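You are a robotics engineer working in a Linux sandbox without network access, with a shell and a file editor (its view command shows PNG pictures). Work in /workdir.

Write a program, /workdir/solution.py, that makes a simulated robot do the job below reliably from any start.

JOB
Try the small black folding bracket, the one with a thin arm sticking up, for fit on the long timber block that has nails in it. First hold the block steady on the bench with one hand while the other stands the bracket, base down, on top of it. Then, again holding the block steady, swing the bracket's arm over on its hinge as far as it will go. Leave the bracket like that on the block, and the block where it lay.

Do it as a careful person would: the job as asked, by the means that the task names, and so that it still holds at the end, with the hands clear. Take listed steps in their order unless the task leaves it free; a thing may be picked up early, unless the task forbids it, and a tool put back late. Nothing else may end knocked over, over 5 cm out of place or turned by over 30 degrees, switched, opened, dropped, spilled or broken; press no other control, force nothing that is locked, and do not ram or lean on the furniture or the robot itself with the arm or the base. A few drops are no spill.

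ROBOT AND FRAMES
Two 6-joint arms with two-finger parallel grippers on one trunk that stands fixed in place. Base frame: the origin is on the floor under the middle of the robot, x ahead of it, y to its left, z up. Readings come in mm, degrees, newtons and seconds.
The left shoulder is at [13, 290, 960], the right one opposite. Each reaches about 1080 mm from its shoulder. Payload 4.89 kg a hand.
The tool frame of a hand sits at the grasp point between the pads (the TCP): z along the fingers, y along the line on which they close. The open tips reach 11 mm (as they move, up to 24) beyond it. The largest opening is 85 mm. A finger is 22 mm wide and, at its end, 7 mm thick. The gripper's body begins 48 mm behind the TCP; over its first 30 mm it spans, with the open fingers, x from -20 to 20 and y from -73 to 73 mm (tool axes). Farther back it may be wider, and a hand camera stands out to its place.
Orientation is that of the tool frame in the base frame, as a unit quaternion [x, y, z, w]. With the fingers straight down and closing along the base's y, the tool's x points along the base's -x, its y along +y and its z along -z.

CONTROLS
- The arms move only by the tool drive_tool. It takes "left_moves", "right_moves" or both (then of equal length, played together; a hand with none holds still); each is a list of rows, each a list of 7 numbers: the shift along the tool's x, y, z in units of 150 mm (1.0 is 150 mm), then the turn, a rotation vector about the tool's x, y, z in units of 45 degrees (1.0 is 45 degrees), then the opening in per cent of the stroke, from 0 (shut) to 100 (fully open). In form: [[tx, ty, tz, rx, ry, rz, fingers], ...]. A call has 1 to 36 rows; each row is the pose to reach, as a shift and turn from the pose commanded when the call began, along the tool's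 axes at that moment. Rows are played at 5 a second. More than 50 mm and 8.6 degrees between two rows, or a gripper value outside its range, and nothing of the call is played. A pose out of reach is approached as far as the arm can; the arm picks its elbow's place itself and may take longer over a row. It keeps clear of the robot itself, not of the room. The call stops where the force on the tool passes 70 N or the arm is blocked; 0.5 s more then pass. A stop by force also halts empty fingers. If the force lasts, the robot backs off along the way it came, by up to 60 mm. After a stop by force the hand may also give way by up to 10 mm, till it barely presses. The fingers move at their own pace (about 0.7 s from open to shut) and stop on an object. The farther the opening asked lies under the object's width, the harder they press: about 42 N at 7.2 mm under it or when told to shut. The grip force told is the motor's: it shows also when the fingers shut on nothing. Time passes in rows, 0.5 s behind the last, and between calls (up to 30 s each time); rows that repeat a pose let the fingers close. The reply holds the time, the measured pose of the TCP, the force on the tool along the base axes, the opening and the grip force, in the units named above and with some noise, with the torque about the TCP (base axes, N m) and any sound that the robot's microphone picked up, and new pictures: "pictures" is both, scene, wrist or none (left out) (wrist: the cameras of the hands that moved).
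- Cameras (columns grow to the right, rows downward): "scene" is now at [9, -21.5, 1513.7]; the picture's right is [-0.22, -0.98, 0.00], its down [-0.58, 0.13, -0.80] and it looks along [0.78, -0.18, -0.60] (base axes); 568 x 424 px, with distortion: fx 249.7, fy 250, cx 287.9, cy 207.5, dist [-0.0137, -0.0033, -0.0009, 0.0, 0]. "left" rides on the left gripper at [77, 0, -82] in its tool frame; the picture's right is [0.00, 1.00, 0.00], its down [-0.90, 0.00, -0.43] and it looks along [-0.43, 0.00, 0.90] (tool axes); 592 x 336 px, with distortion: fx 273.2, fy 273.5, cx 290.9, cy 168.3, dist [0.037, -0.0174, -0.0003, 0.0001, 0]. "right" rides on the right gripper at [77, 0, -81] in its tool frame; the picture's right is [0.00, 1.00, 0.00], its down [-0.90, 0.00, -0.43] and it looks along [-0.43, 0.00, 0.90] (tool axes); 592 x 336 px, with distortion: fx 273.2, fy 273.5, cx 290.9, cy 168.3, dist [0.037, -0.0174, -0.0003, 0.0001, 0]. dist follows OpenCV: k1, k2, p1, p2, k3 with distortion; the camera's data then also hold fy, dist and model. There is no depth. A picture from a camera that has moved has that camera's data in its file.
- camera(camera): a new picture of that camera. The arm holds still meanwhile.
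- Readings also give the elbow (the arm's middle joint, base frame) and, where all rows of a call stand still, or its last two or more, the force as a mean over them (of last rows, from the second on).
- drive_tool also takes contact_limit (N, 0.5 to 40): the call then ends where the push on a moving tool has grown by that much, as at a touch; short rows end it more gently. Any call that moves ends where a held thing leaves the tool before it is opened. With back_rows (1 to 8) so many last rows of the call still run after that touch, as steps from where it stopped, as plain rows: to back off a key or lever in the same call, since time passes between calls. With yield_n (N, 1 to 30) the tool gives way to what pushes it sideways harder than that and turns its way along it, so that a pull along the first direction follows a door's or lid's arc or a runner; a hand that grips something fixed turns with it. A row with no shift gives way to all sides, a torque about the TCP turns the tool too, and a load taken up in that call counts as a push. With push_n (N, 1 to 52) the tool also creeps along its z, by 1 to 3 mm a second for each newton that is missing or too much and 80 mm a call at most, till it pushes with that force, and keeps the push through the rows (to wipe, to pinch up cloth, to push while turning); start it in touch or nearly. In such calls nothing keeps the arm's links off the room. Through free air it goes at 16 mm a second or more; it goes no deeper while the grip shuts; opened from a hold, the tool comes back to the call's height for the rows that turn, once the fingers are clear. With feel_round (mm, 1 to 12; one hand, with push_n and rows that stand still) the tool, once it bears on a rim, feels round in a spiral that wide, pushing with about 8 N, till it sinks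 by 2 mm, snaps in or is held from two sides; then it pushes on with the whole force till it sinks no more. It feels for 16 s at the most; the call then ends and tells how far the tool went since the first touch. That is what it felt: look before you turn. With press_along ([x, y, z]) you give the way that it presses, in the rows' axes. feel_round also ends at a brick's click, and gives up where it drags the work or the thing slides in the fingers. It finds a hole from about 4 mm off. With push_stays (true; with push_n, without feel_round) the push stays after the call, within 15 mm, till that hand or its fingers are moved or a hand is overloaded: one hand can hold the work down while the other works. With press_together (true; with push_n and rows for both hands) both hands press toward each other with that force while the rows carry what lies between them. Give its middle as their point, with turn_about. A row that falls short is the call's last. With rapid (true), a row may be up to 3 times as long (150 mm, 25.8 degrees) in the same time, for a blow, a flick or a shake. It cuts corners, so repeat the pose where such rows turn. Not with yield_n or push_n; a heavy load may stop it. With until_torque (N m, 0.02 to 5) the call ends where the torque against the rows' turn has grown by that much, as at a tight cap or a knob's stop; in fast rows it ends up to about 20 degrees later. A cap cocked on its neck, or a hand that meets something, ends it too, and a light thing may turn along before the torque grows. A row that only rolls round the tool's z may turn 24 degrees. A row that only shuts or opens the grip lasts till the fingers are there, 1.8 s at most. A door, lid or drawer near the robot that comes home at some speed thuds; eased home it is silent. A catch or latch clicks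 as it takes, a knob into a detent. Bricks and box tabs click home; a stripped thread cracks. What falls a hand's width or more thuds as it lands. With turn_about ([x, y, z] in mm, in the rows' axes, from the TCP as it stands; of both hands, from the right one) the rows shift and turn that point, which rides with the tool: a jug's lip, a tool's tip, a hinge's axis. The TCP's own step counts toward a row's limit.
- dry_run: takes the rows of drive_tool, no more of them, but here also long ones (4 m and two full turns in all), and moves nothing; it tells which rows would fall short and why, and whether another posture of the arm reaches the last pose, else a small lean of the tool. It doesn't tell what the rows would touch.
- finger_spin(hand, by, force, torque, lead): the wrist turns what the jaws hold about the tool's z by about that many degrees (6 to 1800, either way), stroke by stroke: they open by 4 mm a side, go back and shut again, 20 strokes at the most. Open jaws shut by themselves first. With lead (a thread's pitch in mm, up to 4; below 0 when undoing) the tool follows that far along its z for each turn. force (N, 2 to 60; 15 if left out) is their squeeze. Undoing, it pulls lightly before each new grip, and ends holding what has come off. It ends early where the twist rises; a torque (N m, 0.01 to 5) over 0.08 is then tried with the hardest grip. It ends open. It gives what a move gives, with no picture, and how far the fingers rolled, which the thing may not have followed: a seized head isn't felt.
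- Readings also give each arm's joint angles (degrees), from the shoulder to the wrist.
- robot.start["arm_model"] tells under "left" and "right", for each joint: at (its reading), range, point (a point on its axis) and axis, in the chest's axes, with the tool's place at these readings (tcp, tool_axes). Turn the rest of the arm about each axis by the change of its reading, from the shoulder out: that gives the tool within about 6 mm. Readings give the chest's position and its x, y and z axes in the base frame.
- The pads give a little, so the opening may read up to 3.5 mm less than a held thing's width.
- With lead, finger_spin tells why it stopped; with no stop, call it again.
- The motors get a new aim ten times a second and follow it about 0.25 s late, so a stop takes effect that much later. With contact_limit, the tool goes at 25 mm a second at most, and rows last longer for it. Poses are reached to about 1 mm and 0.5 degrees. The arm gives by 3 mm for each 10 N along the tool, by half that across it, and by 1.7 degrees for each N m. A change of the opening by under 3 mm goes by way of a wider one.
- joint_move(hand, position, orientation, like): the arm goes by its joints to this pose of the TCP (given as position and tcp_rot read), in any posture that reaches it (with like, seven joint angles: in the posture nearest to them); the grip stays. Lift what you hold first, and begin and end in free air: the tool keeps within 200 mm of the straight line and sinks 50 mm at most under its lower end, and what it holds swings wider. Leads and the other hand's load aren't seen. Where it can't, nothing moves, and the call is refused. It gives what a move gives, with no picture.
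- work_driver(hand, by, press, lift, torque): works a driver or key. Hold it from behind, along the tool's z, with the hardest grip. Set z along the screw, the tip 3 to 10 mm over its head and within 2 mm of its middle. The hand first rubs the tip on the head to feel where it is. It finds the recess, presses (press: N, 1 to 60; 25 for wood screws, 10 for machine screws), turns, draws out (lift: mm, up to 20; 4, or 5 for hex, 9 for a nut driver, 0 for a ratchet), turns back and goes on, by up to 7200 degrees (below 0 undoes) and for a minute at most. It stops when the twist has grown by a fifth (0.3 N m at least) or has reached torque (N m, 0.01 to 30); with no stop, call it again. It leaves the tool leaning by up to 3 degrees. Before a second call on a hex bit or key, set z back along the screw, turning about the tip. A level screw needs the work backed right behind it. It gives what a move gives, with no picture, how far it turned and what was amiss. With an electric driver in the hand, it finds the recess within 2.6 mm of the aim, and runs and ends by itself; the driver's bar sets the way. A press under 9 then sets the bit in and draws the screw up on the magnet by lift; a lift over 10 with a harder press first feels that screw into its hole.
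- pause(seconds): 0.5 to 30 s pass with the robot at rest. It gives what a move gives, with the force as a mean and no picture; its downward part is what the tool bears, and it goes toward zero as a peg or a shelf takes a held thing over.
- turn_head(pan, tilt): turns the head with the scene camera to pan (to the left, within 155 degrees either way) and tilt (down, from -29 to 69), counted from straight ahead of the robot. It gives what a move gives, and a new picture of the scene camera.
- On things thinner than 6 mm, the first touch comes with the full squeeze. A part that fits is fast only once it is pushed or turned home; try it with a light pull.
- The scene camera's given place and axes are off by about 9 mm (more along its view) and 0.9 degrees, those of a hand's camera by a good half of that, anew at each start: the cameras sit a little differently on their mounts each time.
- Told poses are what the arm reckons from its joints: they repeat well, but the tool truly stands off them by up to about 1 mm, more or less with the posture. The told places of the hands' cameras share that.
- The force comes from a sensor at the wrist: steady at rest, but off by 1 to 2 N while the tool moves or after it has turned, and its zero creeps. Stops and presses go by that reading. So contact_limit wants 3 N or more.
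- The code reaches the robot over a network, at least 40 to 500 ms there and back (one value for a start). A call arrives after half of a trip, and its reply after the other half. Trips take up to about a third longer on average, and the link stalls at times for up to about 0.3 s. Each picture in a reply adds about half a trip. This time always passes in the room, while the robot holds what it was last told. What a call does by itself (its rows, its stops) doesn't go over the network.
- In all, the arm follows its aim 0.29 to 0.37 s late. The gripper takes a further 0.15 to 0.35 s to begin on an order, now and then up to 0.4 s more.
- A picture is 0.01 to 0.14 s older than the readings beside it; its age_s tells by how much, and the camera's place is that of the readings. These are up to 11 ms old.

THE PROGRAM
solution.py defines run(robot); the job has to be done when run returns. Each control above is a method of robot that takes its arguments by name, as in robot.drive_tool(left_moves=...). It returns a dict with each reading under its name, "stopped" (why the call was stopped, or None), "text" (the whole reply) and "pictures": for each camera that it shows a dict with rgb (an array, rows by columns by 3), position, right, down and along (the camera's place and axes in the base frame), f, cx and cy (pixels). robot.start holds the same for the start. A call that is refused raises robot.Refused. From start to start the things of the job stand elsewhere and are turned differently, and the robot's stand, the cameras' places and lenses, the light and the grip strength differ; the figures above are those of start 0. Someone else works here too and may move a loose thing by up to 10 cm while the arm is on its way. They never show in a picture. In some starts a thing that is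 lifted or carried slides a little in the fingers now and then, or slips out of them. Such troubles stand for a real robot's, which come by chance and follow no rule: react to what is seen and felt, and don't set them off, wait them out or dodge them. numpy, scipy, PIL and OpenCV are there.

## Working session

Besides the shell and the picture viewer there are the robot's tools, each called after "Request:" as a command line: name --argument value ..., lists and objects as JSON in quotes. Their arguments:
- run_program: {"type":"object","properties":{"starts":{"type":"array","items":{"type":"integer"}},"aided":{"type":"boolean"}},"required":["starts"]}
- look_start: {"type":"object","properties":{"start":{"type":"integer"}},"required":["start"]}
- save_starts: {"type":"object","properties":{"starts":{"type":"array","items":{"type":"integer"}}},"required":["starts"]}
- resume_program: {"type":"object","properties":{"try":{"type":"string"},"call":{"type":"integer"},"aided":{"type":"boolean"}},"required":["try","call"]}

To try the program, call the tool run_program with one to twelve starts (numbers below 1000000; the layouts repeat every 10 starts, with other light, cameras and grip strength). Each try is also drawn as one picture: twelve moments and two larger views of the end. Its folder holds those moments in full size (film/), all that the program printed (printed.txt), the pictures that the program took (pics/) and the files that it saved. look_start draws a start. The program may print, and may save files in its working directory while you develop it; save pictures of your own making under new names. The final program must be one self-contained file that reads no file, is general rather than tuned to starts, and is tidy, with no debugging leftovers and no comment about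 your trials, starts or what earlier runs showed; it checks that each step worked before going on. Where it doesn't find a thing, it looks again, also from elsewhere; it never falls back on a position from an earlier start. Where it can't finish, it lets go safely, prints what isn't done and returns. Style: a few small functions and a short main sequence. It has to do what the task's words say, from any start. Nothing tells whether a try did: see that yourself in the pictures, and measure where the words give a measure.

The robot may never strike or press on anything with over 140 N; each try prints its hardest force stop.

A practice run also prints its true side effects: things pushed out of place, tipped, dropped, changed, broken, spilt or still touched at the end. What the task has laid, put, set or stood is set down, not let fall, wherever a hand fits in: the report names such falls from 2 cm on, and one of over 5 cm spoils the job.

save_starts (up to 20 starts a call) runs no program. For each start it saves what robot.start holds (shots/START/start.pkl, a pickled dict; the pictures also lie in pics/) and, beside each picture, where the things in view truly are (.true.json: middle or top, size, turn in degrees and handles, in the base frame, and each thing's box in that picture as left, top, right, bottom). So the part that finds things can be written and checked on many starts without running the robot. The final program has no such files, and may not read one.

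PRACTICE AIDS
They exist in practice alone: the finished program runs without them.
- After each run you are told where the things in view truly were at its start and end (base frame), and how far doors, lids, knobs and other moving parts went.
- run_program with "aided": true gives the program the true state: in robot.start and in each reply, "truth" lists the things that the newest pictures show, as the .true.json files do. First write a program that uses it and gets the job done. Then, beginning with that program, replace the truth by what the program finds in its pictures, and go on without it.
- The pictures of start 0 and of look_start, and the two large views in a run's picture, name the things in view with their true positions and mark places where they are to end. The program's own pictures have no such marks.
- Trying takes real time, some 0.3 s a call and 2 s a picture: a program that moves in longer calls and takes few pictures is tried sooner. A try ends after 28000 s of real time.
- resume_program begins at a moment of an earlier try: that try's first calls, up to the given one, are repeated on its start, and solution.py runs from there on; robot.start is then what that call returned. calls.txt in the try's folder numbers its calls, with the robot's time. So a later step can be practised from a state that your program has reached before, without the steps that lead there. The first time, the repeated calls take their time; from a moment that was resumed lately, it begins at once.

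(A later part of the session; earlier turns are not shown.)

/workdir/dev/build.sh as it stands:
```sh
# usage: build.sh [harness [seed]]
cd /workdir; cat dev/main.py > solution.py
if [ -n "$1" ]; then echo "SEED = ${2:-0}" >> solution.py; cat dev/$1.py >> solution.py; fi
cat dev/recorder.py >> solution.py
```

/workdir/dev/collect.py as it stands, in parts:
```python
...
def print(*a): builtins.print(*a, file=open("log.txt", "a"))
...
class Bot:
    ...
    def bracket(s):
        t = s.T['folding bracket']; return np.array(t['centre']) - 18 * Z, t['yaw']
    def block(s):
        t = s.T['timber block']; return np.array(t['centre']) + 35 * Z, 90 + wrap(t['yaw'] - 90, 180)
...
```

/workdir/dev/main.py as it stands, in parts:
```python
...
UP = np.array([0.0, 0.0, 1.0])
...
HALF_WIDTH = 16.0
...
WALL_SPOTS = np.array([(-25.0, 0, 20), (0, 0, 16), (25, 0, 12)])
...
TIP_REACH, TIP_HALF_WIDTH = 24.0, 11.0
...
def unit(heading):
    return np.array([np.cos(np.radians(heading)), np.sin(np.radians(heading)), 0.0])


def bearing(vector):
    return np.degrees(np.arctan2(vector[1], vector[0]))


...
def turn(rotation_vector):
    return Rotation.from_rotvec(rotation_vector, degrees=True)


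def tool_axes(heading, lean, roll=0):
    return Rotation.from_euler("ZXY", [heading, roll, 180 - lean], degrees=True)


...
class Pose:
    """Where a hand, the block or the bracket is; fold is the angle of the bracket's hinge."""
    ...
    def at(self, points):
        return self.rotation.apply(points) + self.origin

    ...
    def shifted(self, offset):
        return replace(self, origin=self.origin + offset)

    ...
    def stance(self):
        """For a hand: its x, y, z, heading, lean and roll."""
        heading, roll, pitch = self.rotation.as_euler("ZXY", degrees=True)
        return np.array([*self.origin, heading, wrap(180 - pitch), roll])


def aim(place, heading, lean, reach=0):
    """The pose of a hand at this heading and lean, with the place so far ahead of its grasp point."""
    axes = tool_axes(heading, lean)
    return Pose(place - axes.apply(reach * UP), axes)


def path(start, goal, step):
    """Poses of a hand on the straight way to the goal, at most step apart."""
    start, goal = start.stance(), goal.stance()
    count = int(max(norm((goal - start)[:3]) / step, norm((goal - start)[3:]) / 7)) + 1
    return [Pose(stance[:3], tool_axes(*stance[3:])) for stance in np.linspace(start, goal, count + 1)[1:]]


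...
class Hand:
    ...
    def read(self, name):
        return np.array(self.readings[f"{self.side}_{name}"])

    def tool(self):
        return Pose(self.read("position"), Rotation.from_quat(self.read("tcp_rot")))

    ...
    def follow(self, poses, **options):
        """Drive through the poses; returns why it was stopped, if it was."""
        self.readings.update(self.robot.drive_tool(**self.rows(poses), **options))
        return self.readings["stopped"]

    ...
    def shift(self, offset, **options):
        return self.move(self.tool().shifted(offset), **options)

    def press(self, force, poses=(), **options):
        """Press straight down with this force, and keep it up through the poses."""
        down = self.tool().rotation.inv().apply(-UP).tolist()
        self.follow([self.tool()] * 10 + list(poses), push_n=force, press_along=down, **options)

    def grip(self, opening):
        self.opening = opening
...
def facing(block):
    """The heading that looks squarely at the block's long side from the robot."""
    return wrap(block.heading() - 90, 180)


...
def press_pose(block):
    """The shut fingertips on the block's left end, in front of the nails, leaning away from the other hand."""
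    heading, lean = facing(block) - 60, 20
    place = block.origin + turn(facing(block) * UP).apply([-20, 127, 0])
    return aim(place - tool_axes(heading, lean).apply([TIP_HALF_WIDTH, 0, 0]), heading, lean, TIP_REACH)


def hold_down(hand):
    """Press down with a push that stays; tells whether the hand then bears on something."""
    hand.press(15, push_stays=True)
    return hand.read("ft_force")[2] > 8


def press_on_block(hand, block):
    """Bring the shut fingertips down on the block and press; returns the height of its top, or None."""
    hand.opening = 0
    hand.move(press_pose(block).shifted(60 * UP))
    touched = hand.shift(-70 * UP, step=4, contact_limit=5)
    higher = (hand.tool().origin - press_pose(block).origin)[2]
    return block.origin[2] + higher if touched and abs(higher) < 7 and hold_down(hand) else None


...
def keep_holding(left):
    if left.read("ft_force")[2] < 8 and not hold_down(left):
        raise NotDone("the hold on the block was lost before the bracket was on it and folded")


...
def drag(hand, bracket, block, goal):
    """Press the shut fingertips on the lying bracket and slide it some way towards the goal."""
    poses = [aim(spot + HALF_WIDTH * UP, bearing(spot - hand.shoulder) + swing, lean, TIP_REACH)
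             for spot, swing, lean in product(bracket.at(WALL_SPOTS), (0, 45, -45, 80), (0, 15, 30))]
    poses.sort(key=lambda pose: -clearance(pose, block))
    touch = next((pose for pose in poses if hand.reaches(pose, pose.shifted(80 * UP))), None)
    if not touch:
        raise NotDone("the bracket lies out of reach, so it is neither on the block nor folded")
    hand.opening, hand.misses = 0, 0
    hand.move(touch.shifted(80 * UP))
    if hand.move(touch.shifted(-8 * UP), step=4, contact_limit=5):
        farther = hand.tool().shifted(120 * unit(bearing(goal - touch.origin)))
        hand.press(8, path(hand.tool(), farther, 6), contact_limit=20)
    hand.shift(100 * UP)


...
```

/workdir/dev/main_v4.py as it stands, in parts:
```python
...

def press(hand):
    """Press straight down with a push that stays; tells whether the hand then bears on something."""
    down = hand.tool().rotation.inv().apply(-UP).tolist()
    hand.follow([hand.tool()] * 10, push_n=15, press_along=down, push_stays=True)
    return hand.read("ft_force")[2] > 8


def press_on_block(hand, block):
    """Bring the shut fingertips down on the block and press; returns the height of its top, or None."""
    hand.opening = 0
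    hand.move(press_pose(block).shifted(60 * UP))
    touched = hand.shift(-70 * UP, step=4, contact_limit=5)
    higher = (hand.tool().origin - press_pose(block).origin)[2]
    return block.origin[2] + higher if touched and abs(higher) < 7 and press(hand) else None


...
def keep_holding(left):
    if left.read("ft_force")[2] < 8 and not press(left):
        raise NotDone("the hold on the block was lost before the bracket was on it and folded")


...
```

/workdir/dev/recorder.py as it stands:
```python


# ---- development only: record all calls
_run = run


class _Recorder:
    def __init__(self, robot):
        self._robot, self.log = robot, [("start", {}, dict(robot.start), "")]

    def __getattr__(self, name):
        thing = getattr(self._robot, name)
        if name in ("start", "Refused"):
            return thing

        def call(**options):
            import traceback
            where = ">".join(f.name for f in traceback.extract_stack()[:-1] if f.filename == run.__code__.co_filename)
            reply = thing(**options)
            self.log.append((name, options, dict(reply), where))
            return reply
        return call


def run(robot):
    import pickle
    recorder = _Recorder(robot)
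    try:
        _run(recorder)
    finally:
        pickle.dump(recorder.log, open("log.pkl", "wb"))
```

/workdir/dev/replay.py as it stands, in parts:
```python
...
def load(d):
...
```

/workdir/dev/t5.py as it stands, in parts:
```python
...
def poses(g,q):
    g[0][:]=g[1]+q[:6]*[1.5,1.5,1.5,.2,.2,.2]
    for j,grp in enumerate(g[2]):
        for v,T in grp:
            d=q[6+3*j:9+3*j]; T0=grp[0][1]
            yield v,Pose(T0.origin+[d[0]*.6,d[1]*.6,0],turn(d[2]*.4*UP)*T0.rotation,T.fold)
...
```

View /workdir/m1.png

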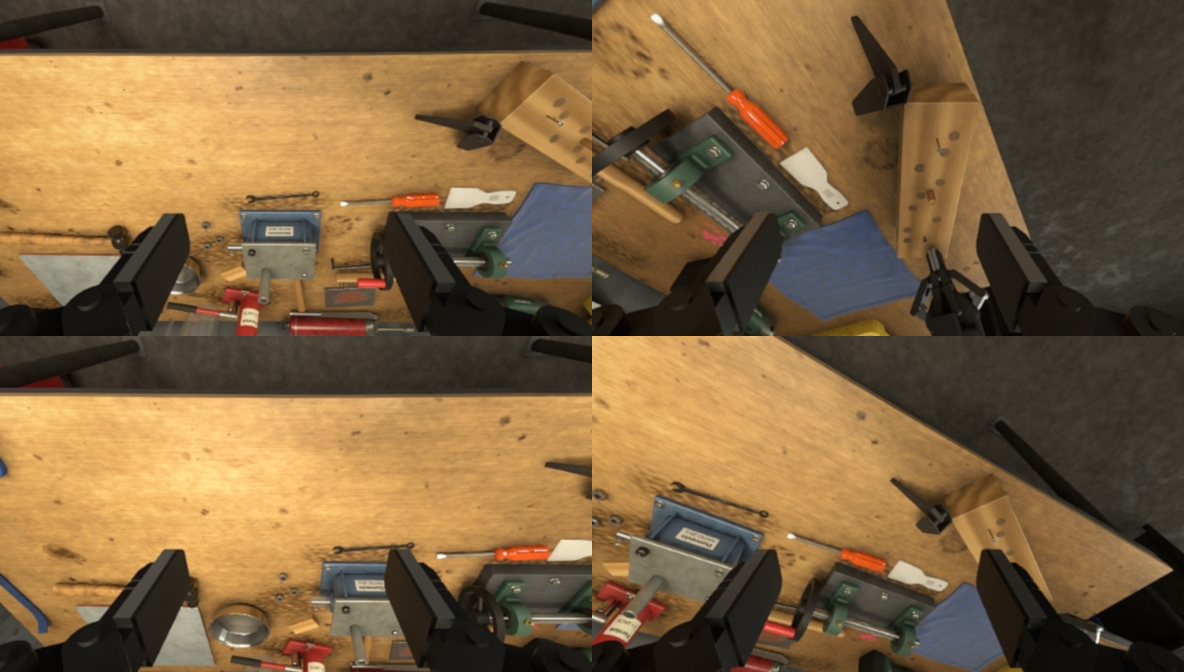

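```bash
cd /workdir; python3 dev/story.py '028_start11[2357]' | sed 's/ (right hand): the force on the tool changed by as mu[c]*//g'
```

```text
028_start112 20 find [703,-189,958]y-56 t0 f0.0 | 28 grip 7.9 | 35 find [683,-11,956]y25 t90 f4.3 | 40  STOP 22 | 49  STOP 22 | 53 find [682,-13,956]y26 t90 f4.3 | 58  STOP 21 | 62 find [673,-54,956]y32 t90 f4.3 | 71 grip 31.7 | 79 find [628,-249,956]y-25 t90 f4.3 | 86 grip 23.9 | 89 tip_up SHORT | 91 find [635,-222,958]y-26 t0 f4.3 | 99 grip 7.9 | 111 find/close_view [643,105,1028]y56 t0 f0.0 | 118 find/close_view [643,105,1028]y56 t0 f55.0
028_start113 20 find [653,-283,958]y32 t0 f0.0 | 28 grip 7.9 | 35 find [649,-27,956]y63 t90 f3.2 | 40  STOP 22 | 44 find [679,-127,956]y85 t90 f3.2 | 49  STOP 22 | 53 find [713,-234,956]y97 t90 f3.2 | 62 grip 26.9 | 65 fetch STOP 3 (right hand): the held thing left the tool; the comma | 69 find [711,-298,956]y-40 t90 f3.0 | 78 grip 26.9 | 85 find [756,-375,956]y-137 t90 f3.1 | 92 grip 23.5 | 93 tip_up STOP 8 (right hand): the held thing left the tool; the comma | 97 find [756,-375,956]y-136 t90 f3.7 | 104 grip 24.0 | 109 find [735,-352,958]y-137 t0 f3.4 | 117 grip 7.9 | 122 find [709,-323,956]y-129 t90 f10.0 | 131 grip 26.9 | 138 find [736,-378,956]y-29 t90 f10.0 | 145 grip 23.5 | 146 tip_up SHORT | 148 tip_up SHORT | 150 find [747,-344,958]y-25 t0 f4.8 | 158 grip 7.9 | 170 find/close_view [741,-25,1028]y46 t0 f0.3 | 177 find/close_view [741,-25,1028]y46 t0 f55.0
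028_start115 20 find [557,-285,958]y69 t0 f0.0 | 28 grip 8.1 | 35 find [665,-3,956]y10 t90 f1.1 | 41  STOP 22 | 45 find [665,-4,956]y10 t90 f1.1 | 51  STOP 22 | 61  STOP 22 | 65 find [666,-3,956]y10 t90 f1.1 | 74 grip 23.7 | 82 find [639,-223,956]y-19 t90 f1.2 | 89 grip 24.1 | 92 tip_up SHORT | 94 find [649,-193,958]y-18 t0 f0.8 | 102 grip 8.1 | 121 find/close_view [628,129,1028]y46 t0 f55.0
028_start117 20 find [714,-401,958]y-123 t0 f0.0 | 28 grip 8.0 | 35 find [659,-16,956]y-50 t90 f10.3 | 42 fetch/pick STOP 7 | 46 find [659,-16,956]y-50 t90 f10.9 | 51  STOP 22 | 55 find [687,-128,956]y-46 t90 f10.9 | 64 grip 26.2 | 71 find [686,-290,956]y-30 t90 f10.9 | 78 grip 24.0 | 79 tip_up SHORT | 81 tip_up SHORT | 83 find [700,-263,958]y-30 t0 f1.6 | 91 grip 8.0 | 103 find/close_view [713,80,1028]y77 t0 f0.1 | 110 find/close_view [713,81,1028]y77 t0 f55.0
```

```bash
cd /workdir; python3 - <<'E'
import pickle,sys
sys.path.insert(0,'/workdir/dev')
from main import *
np.set_printoptions(suppress=True)
for d in ('112','113','115'):
    log=pickle.load(open(f'/workdir/runs/028_start{d}/log.pkl','rb'))
    for i,(n,o,r,w) in enumerate(log):
        if n=='drive_tool' and 'drag' in w: print(d,i,np.round(Pose(np.array(r['right_position']),Rotation.from_quat(r['right_tcp_rot'])).stance(),1),r['right_ft_force'],(r['stopped'] or '')[:60], r['text'][:0])
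E
```

```text
112 39 [ 663.6  -35.3 1072.6  102.3   30.3   -0.1] [-10.9, -4.8, -7.7]  
112 40 [663.6 -35.7 998.5 102.3  29.8  -0. ] [0.2, -0.3, 0.7] stopped in row 22 (right hand): the force on the tool change 
112 41 [ 648.7 -152.9  966.4  102.2   30.1   -0.3] [1.3, 3.7, 8.0]  
112 42 [ 647.7 -153.2 1063.2  102.2   29.7   -0. ] [-0.3, -0.3, -1.0]  
112 48 [ 664.2  -35.  1073.1  102.3   29.9   -0. ] [-0.5, 0.1, 0.3]  
112 49 [663.7 -35.7 998.3 102.3  29.8  -0.1] [0.6, -0.3, 0.2] stopped in row 22 (right hand): the force on the tool change 
112 50 [ 648.  -153.7  966.6  102.2   30.2   -0.3] [1.0, 4.7, 8.0]  
112 51 [ 647.3 -154.5 1062.4  102.1   29.7   -0.1] [0.6, -0.3, -0.7]  
112 57 [ 662.8  -38.1 1072.3  102.1   29.8   -0.2] [0.3, 0.5, -0.3]  
112 58 [662.7 -38.3 998.2 102.   30.    0.1] [0.5, -0.7, 0.7] stopped in row 21 (right hand): the force on the tool change 
112 59 [ 647.  -155.4  966.4  102.1   30.2    0. ] [0.4, 3.7, 6.2]  
112 60 [ 646.8 -156.7 1064.2  102.    30.     0.1] [0.4, -0.5, -0.2]  
113 39 [ 624.8  -52.8 1073.3   21.4   30.    -0.3] [-0.1, -0.6, -0.2]  
113 40 [624.9 -53.  998.3  21.3  29.9   0.4] [0.5, 0.3, 1.0] stopped in row 22 (right hand): the force on the tool change 
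113 41 [ 667.2 -163.7  998.2   21.1   30.4    0.3] [-0.2, 3.4, 7.5]  
113 42 [ 668.  -164.7 1094.3   21.    30.     0.1] [0.4, -0.4, -0.4]  
113 48 [ 669.4 -162.1 1074.    56.6   30.2   -0.1] [0.2, 1.4, 0.3]  
113 49 [ 668.2 -162.4  998.2   56.6   30.2   -0.1] [0.2, 0.2, 0.7] stopped in row 22 (right hand): the force on the tool change 
113 50 [ 711.2 -273.6  998.4   56.9   30.     0.1] [-2.8, 3.5, 8.8]  
113 51 [ 711.1 -274.4 1094.3   56.7   29.8    0. ] [-0.3, 0.3, -0.2]  
115 40 [ 643.9  -20.1 1073.2  104.2   30.3    0.1] [0.8, -1.1, 0.3]  
115 41 [644.4 -20.3 998.3 104.   29.7  -0.4] [1.0, -0.4, 0.6] stopped in row 22 (right hand): the force on the tool change 
115 42 [ 637.4 -138.6  966.3  103.9   30.2   -0.6] [1.0, 4.9, 9.0]  
115 43 [ 637.7 -138.7 1062.2  104.    29.7   -0.4] [0.3, -0.7, -0.6]  
115 50 [ 642.9  -22.1 1074.5  104.2   30.1    0. ] [0.0, -0.4, -0.2]  
115 51 [643.7 -22.5 998.3 104.2  30.1  -0.1] [1.2, 0.1, 0.4] stopped in row 22 (right hand): the force on the tool change 
115 52 [ 636.2 -139.6  966.1  103.7   30.6   -0.5] [1.6, 5.7, 8.9]  
115 53 [ 636.  -140.8 1062.7  103.6   30.1   -0. ] [1.3, 0.3, 0.1]  
115 60 [ 643.8  -21.7 1074.5  103.7   30.5   -0.3] [0.5, 0.1, -0.6]  
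115 61 [643.1 -23.3 998.3 104.2  30.1  -0.1] [0.7, 0.5, 1.3] stopped in row 22 (right hand): the force on the tool change 
115 62 [ 636.  -141.5  966.2  104.2   30.1    0. ] [0.2, 4.1, 7.3]  
115 63 [ 635.4 -142.2 1063.2  104.1   29.8    0.3] [0.3, 0.1, -0.5]  
```

```bash
cd /workdir; python3 - <<'E'
p='/workdir/dev/main.py'; s=open(p).read()
def rep(a,b):
    global s
    assert s.count(a)==1,a
    s=s.replace(a,b)
rep('''    def press(self, force, poses=(), **options):
        """Press straight down with this force, and keep it up through the poses."""
        down = self.tool().rotation.inv().apply(-UP).tolist()
        self.follow([self.tool()] * 10 + list(poses), push_n=force, press_along=down, **options)

''','')
rep('''def hold_down(hand):
    """Press down with a push that stays; tells whether the hand then bears on something."""
    hand.press(15, push_stays=True)
''','''def press(hand):
    """Press straight down with a push that stays; tells whether the hand then bears on something."""
    down = hand.tool().rotation.inv().apply(-UP).tolist()
    hand.follow([hand.tool()] * 10, push_n=15, press_along=down, push_stays=True)
''')
rep('abs(higher) < 7 and hold_down(hand)','abs(higher) < 7 and press(hand)')
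rep('and not hold_down(left)','and not press(left)')
rep('''def path(start, goal, step):''','''def touching(place, heading, lean):
    """The pose of a leaning hand whose shut fingertips have their lower edge at the place."""
    return aim(place - tool_axes(heading, lean).apply([TIP_HALF_WIDTH, 0, 0]), heading, lean, TIP_REACH)


def path(start, goal, step):''')
rep('''    heading, lean = facing(block) - 60, 20
    place = block.origin + turn(facing(block) * UP).apply([-20, 127, 0])
    return aim(place - tool_axes(heading, lean).apply([TIP_HALF_WIDTH, 0, 0]), heading, lean, TIP_REACH)
''','''    return touching(block.origin + turn(facing(block) * UP).apply([-20, 127, 0]), facing(block) - 60, 20)
''')
rep('''    poses = [aim(spot + HALF_WIDTH * UP, bearing(spot - hand.shoulder) + swing, lean, TIP_REACH)
             for spot, swing, lean in product(bracket.at(WALL_SPOTS), (0, 45, -45, 80), (0, 15, 30))]
''','''    poses = [touching(spot + HALF_WIDTH * UP, bearing(spot - hand.shoulder) + swing, lean)
             for spot, swing, lean in product(bracket.at(WALL_SPOTS), (0, 45, -45, 80), (10, 30))]
''')
rep('''        farther = hand.tool().shifted(120 * unit(bearing(goal - touch.origin)))
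        hand.press(8, path(hand.tool(), farther, 6), contact_limit=20)
''','''        hand.shift(-5 * UP)
        hand.shift(120 * unit(bearing(goal - touch.origin)), step=5, contact_limit=18)
''')
open(p,'w').write(s)
E
sh dev/build.sh; python3 -c "import solution"
```

```text
(no output)
```

Request:
resume_program --try "028_start112" --call 34 --aided true

```text
start 112: the program ran to its end; ended at 310 s after 88 calls; force stops 0; side effects: none; picture: runs/029_start112/film.png
truly, at the start (base frame, mm): timber block middle [636.0, 166.0, 975.0], turned 101.0 degrees; folding bracket middle [703.0, -189.0, 958.0], turned -56.0 degrees; bracket arm middle [690.0, -171.0, 995.0], turned to 0.0 degrees (shut 0.0, open 55.0); beech dowel middle [638.0, 156.0, 1010.0], slid to 0.0 (shut 0.0, open 25.0); started nail middle [654.0, 68.0, 1017.0], slid to 0.0 (shut 0.0, open 28.0); rusty nail middle [619.0, 254.0, 998.0], slid to 0.0 (shut 0.0, open 30.0)
truly, at the end (base frame, mm): timber block middle [637.0, 166.0, 975.0], turned 100.0 degrees; folding bracket middle [642.0, 105.0, 1028.0], turned 56.0 degrees; bracket arm middle [641.0, 104.0, 1035.0], turned to 55.0 degrees (shut 0.0, open 55.0); rusty nail middle [621.0, 254.0, 998.0], slid to 0.0 (shut 0.0, open 30.0); beech dowel middle [639.0, 156.0, 1010.0], slid to 0.0 (shut 0.0, open 25.0); started nail middle [655.0, 68.0, 1017.0], slid to 0.0 (shut 0.0, open 28.0); broad plastic scraper middle [826.0, 248.0, 942.0], turned -87.0 degrees; orange flat screwdriver middle [830.0, 48.0, 953.0], turned -86.0 degrees; shaft handwheel middle [950.0, 97.0, 1019.0], turned to -0.0 degrees (shut 0.0, open 360.0); socket cap screw middle [898.0, -246.0, 1037.0], turned to 0.0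 degrees (shut 0.0, open 360.0)
truly, parts that move: bracket arm turns from 0 (shut) to 55 (open) degrees: 0 at the start, 0 to 55 on the way, 55 at the end; beech dowel slides from 0 (shut) to 25 (open) mm: 0 at the start, 0 to 0 on the way, 0 at the end; started nail slides from 0 (shut) to 28 (open) mm: 0 at the start, 0 to 0 on the way, 0 at the end; rusty nail slides from 0 (shut) to 30 (open) mm: 0 at the start, 0 to 0 on the way, 0 at the end; shaft handwheel turns from 0 (shut) to 360 (open) degrees: -0 at the start, -0 to -0 on the way, -0 at the end; gearbox cover slides from -1 (shut) to 1 (open) mm: 0 at the start, 0 to 0 on the way, 0 at the end; filler pipe turns from 0 (shut) to 180 (open) degrees: 0 at the start, 0 to 0 on the way, 0 at the end; socket cap screw turns from 0 (shut) to 360 (open) degrees: 0 at the start, 0 to 0 on the way, 0 at the end
The bracket lies on its side.
The bracket lies on its side.
The bracket lies on its side.
```

Request:
resume_program --try "028_start115" --call 34 --aided true

```text
start 115: the program ran to its end; ended at 278 s after 90 calls; force stops 0; side effects: none; picture: runs/030_start115/film.png
truly, at the start (base frame, mm): timber block middle [633.0, 191.0, 975.0], turned 91.0 degrees; folding bracket middle [557.0, -285.0, 958.0], turned 69.0 degrees; bracket arm middle [549.0, -306.0, 995.0], turned to 0.0 degrees (shut 0.0, open 55.0); started nail middle [634.0, 91.0, 1017.0], slid to 0.0 (shut 0.0, open 28.0); beech dowel middle [633.0, 181.0, 1010.0], slid to 0.0 (shut 0.0, open 25.0)
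truly, at the end (base frame, mm): timber block middle [633.0, 191.0, 975.0], turned 91.0 degrees; folding bracket middle [628.0, 129.0, 1028.0], turned 46.0 degrees; bracket arm middle [628.0, 128.0, 1035.0], turned to 55.0 degrees (shut 0.0, open 55.0); rusty nail middle [632.0, 281.0, 998.0], slid to 0.0 (shut 0.0, open 30.0); beech dowel middle [633.0, 181.0, 1010.0], slid to 0.0 (shut 0.0, open 25.0); started nail middle [634.0, 91.0, 1017.0], slid to 0.0 (shut 0.0, open 28.0); broad plastic scraper middle [826.0, 247.0, 942.0], turned -87.0 degrees; orange flat screwdriver middle [830.0, 48.0, 953.0], turned -86.0 degrees; shaft handwheel middle [950.0, 97.0, 1019.0], turned to -0.0 degrees (shut 0.0, open 360.0); microfibre cloth middle [953.0, 497.0, 943.0], its own corners [[788.0, 666.0, 944.0], [785.0, 343.0, 943.0], [1108.0, 334.0, 944.0], [1111.0, 658.0, 943.0]], 100% lying open; socket cap screw middle [898.0, -246.0, 1037.0], turned to 0.0 degrees (shut 0.0, open 360.0)
truly, parts that move: bracket arm turns from 0 (shut) to 55 (open) degrees: 0 at the start, 0 to 55 on the way, 55 at the end; started nail slides from 0 (shut) to 28 (open) mm: 0 at the start, 0 to 0 on the way, 0 at the end; beech dowel slides from 0 (shut) to 25 (open) mm: 0 at the start, 0 to 0 on the way, 0 at the end; shaft handwheel turns from 0 (shut) to 360 (open) degrees: -0 at the start, -0 to -0 on the way, -0 at the end; gearbox cover slides from -1 (shut) to 1 (open) mm: 0 at the start, 0 to 0 on the way, 0 at the end; filler pipe turns from 0 (shut) to 180 (open) degrees: 0 at the start, 0 to 0 on the way, 0 at the end; rusty nail slides from 0 (shut) to 30 (open) mm: -0 at the start, -0 to -0 on the way, 0 at the end; socket cap screw turns from 0 (shut) to 360 (open) degrees: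 0 at the start, 0 to 0 on the way, 0 at the end
The bracket lies on its side.
The bracket lies on its side.
The bracket lies on its side.
```

```bash
cd /workdir; python3 dev/story.py '029_*' '030_*' | sed 's/ (right hand): the force on the tool changed by as mu[c]*//g'; python3 - <<'E'
import pickle,sys
sys.path.insert(0,'/workdir/dev')
from main import *
np.set_printoptions(suppress=True)
for d in ('029_start112','030_start115'):
    log=pickle.load(open(f'/workdir/runs/{d}/log.pkl','rb'))
    for i,(n,o,r,w) in enumerate(log):
        if n=='drive_tool' and 'drag' in w: print(d,i,np.round(Pose(np.array(r['right_position']),Rotation.from_quat(r['right_tcp_rot'])).stance(),1),r['right_ft_force'],(r['stopped'] or '')[:40])
E
awk 'length>120{print FILENAME": "FNR}' dev/main.py; python3 -m pyflakes dev/main.py 2>&1 | head; python3 - <<'E'
import re,ast
s=open('/workdir/dev/main.py').read()
t=ast.parse(s)
names=[n.name for n in ast.walk(t) if isinstance(n,(ast.FunctionDef,ast.ClassDef))]+re.findall(r'\b[A-Z][A-Z_]{2,}\b',s)
print([n for n in set(names) if len(re.findall(r'\b'+n+r'\b',s))<2])
E
```

```text
029_start112 20 find [683,-11,956]y25 t90 f4.3 | 25  STOP 23 | 30 find [663,-112,956]y48 t90 f4.3 | 39 grip 26.8 | 46 find [629,-248,956]y-24 t90 f4.3 | 53 grip 23.6 | 56 tip_up SHORT | 58 find [636,-219,958]y-27 t0 f5.1 | 66 grip 7.9 | 85 find/close_view [642,105,1028]y56 t0 f55.0
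030_start115 20 find [665,-3,956]y10 t90 f1.1 | 26  STOP 23 | 32 find [653,-108,956]y43 t90 f1.1 | 41 grip 26.8 | 48 find [625,-222,956]y-21 t90 f1.0 | 55 grip 24.4 | 58 tip_up SHORT | 60 find [636,-190,958]y-21 t0 f0.0 | 68 grip 8.1 | 80 find/close_view [628,129,1028]y46 t0 f0.1 | 87 find/close_view [628,129,1028]y46 t0 f55.0
029_start112 24 [ 662.   -26.4 1079.6  102.    29.9    0.1] [-11.2, -3.7, -7.8] 
029_start112 25 [661.2 -25.8 998.6 102.5  29.9   0.1] [0.3, 0.2, 0.6] stopped in row 23 (right hand): the forc
029_start112 26 [661.2 -25.9 998.4 102.6  30.1   0.1] [-3.8, 0.1, 10.0] 
029_start112 27 [ 647.7 -143.2  998.5  102.5   30.2   -0.3] [0.8, 4.2, 11.1] 
029_start112 28 [ 646.8 -144.4 1093.6  102.5   29.8    0.1] [0.3, -0.2, -0.6] 
030_start115 25 [ 640.4  -10.7 1079.2  104.    30.4    0.2] [0.4, -1.4, -0.3] 
030_start115 26 [641.2 -11.  998.5 104.4  29.8  -0.1] [0.4, -0.2, 0.9] stopped in row 23 (right hand): the forc
030_start115 27 [641.2 -11.1 998.3 104.3  30.1  -0.2] [-3.2, -0.4, 9.9] 
030_start115 28 [ 636.8 -124.6  998.3  104.4   30.    -0.5] [-0.1, 4.3, 9.3] 
030_start115 29 [ 636.1 -131.3  998.2  104.4   30.2   -0.5] [1.4, 3.9, 8.6] 
030_start115 30 [ 635.5 -131.7 1094.3  104.2   29.8    0.2] [0.7, -0.8, -0.4] 
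python3.13: No module named pyflakes
['__mul__', 'run', 'INTER_LINEAR', 'BORDER_REPLICATE']
```

```bash
cd /workdir; cp dev/main.py dev/main_v5.py; cp dev/main.py solution.py; grep -n "print(\|open(\|import \|truth" solution.py; ls runs | sed 's/.*start//' | sort -n | uniq | tr '\n' ' '
```

```text
7:from dataclasses import dataclass, replace
8:from itertools import islice, product
10:import cv2
11:import numpy as np
12:from numpy.linalg import norm
13:from scipy.optimize import least_squares
14:from scipy.spatial import cKDTree
15:from scipy.spatial.transform import Rotation
528:        print("The block is not where it was expected; looking again.")
583:        print("The bracket was not gripped; looking again.")
654:    print("The bracket lies on its side.")
714:        print("The bracket slipped out of the fingers.")
781:        print("The arm is not at its stop yet; pushing again.")
806:        print("Not done:", reason)
0 1 2 3 4 5 6 7 8 9 11 14 15 17 18 100 101 102 103 104 105 106 107 108 109 110 111 112 113 114 115 116 117 118 200 201 202 203 204 205 206 207 208 209 
```

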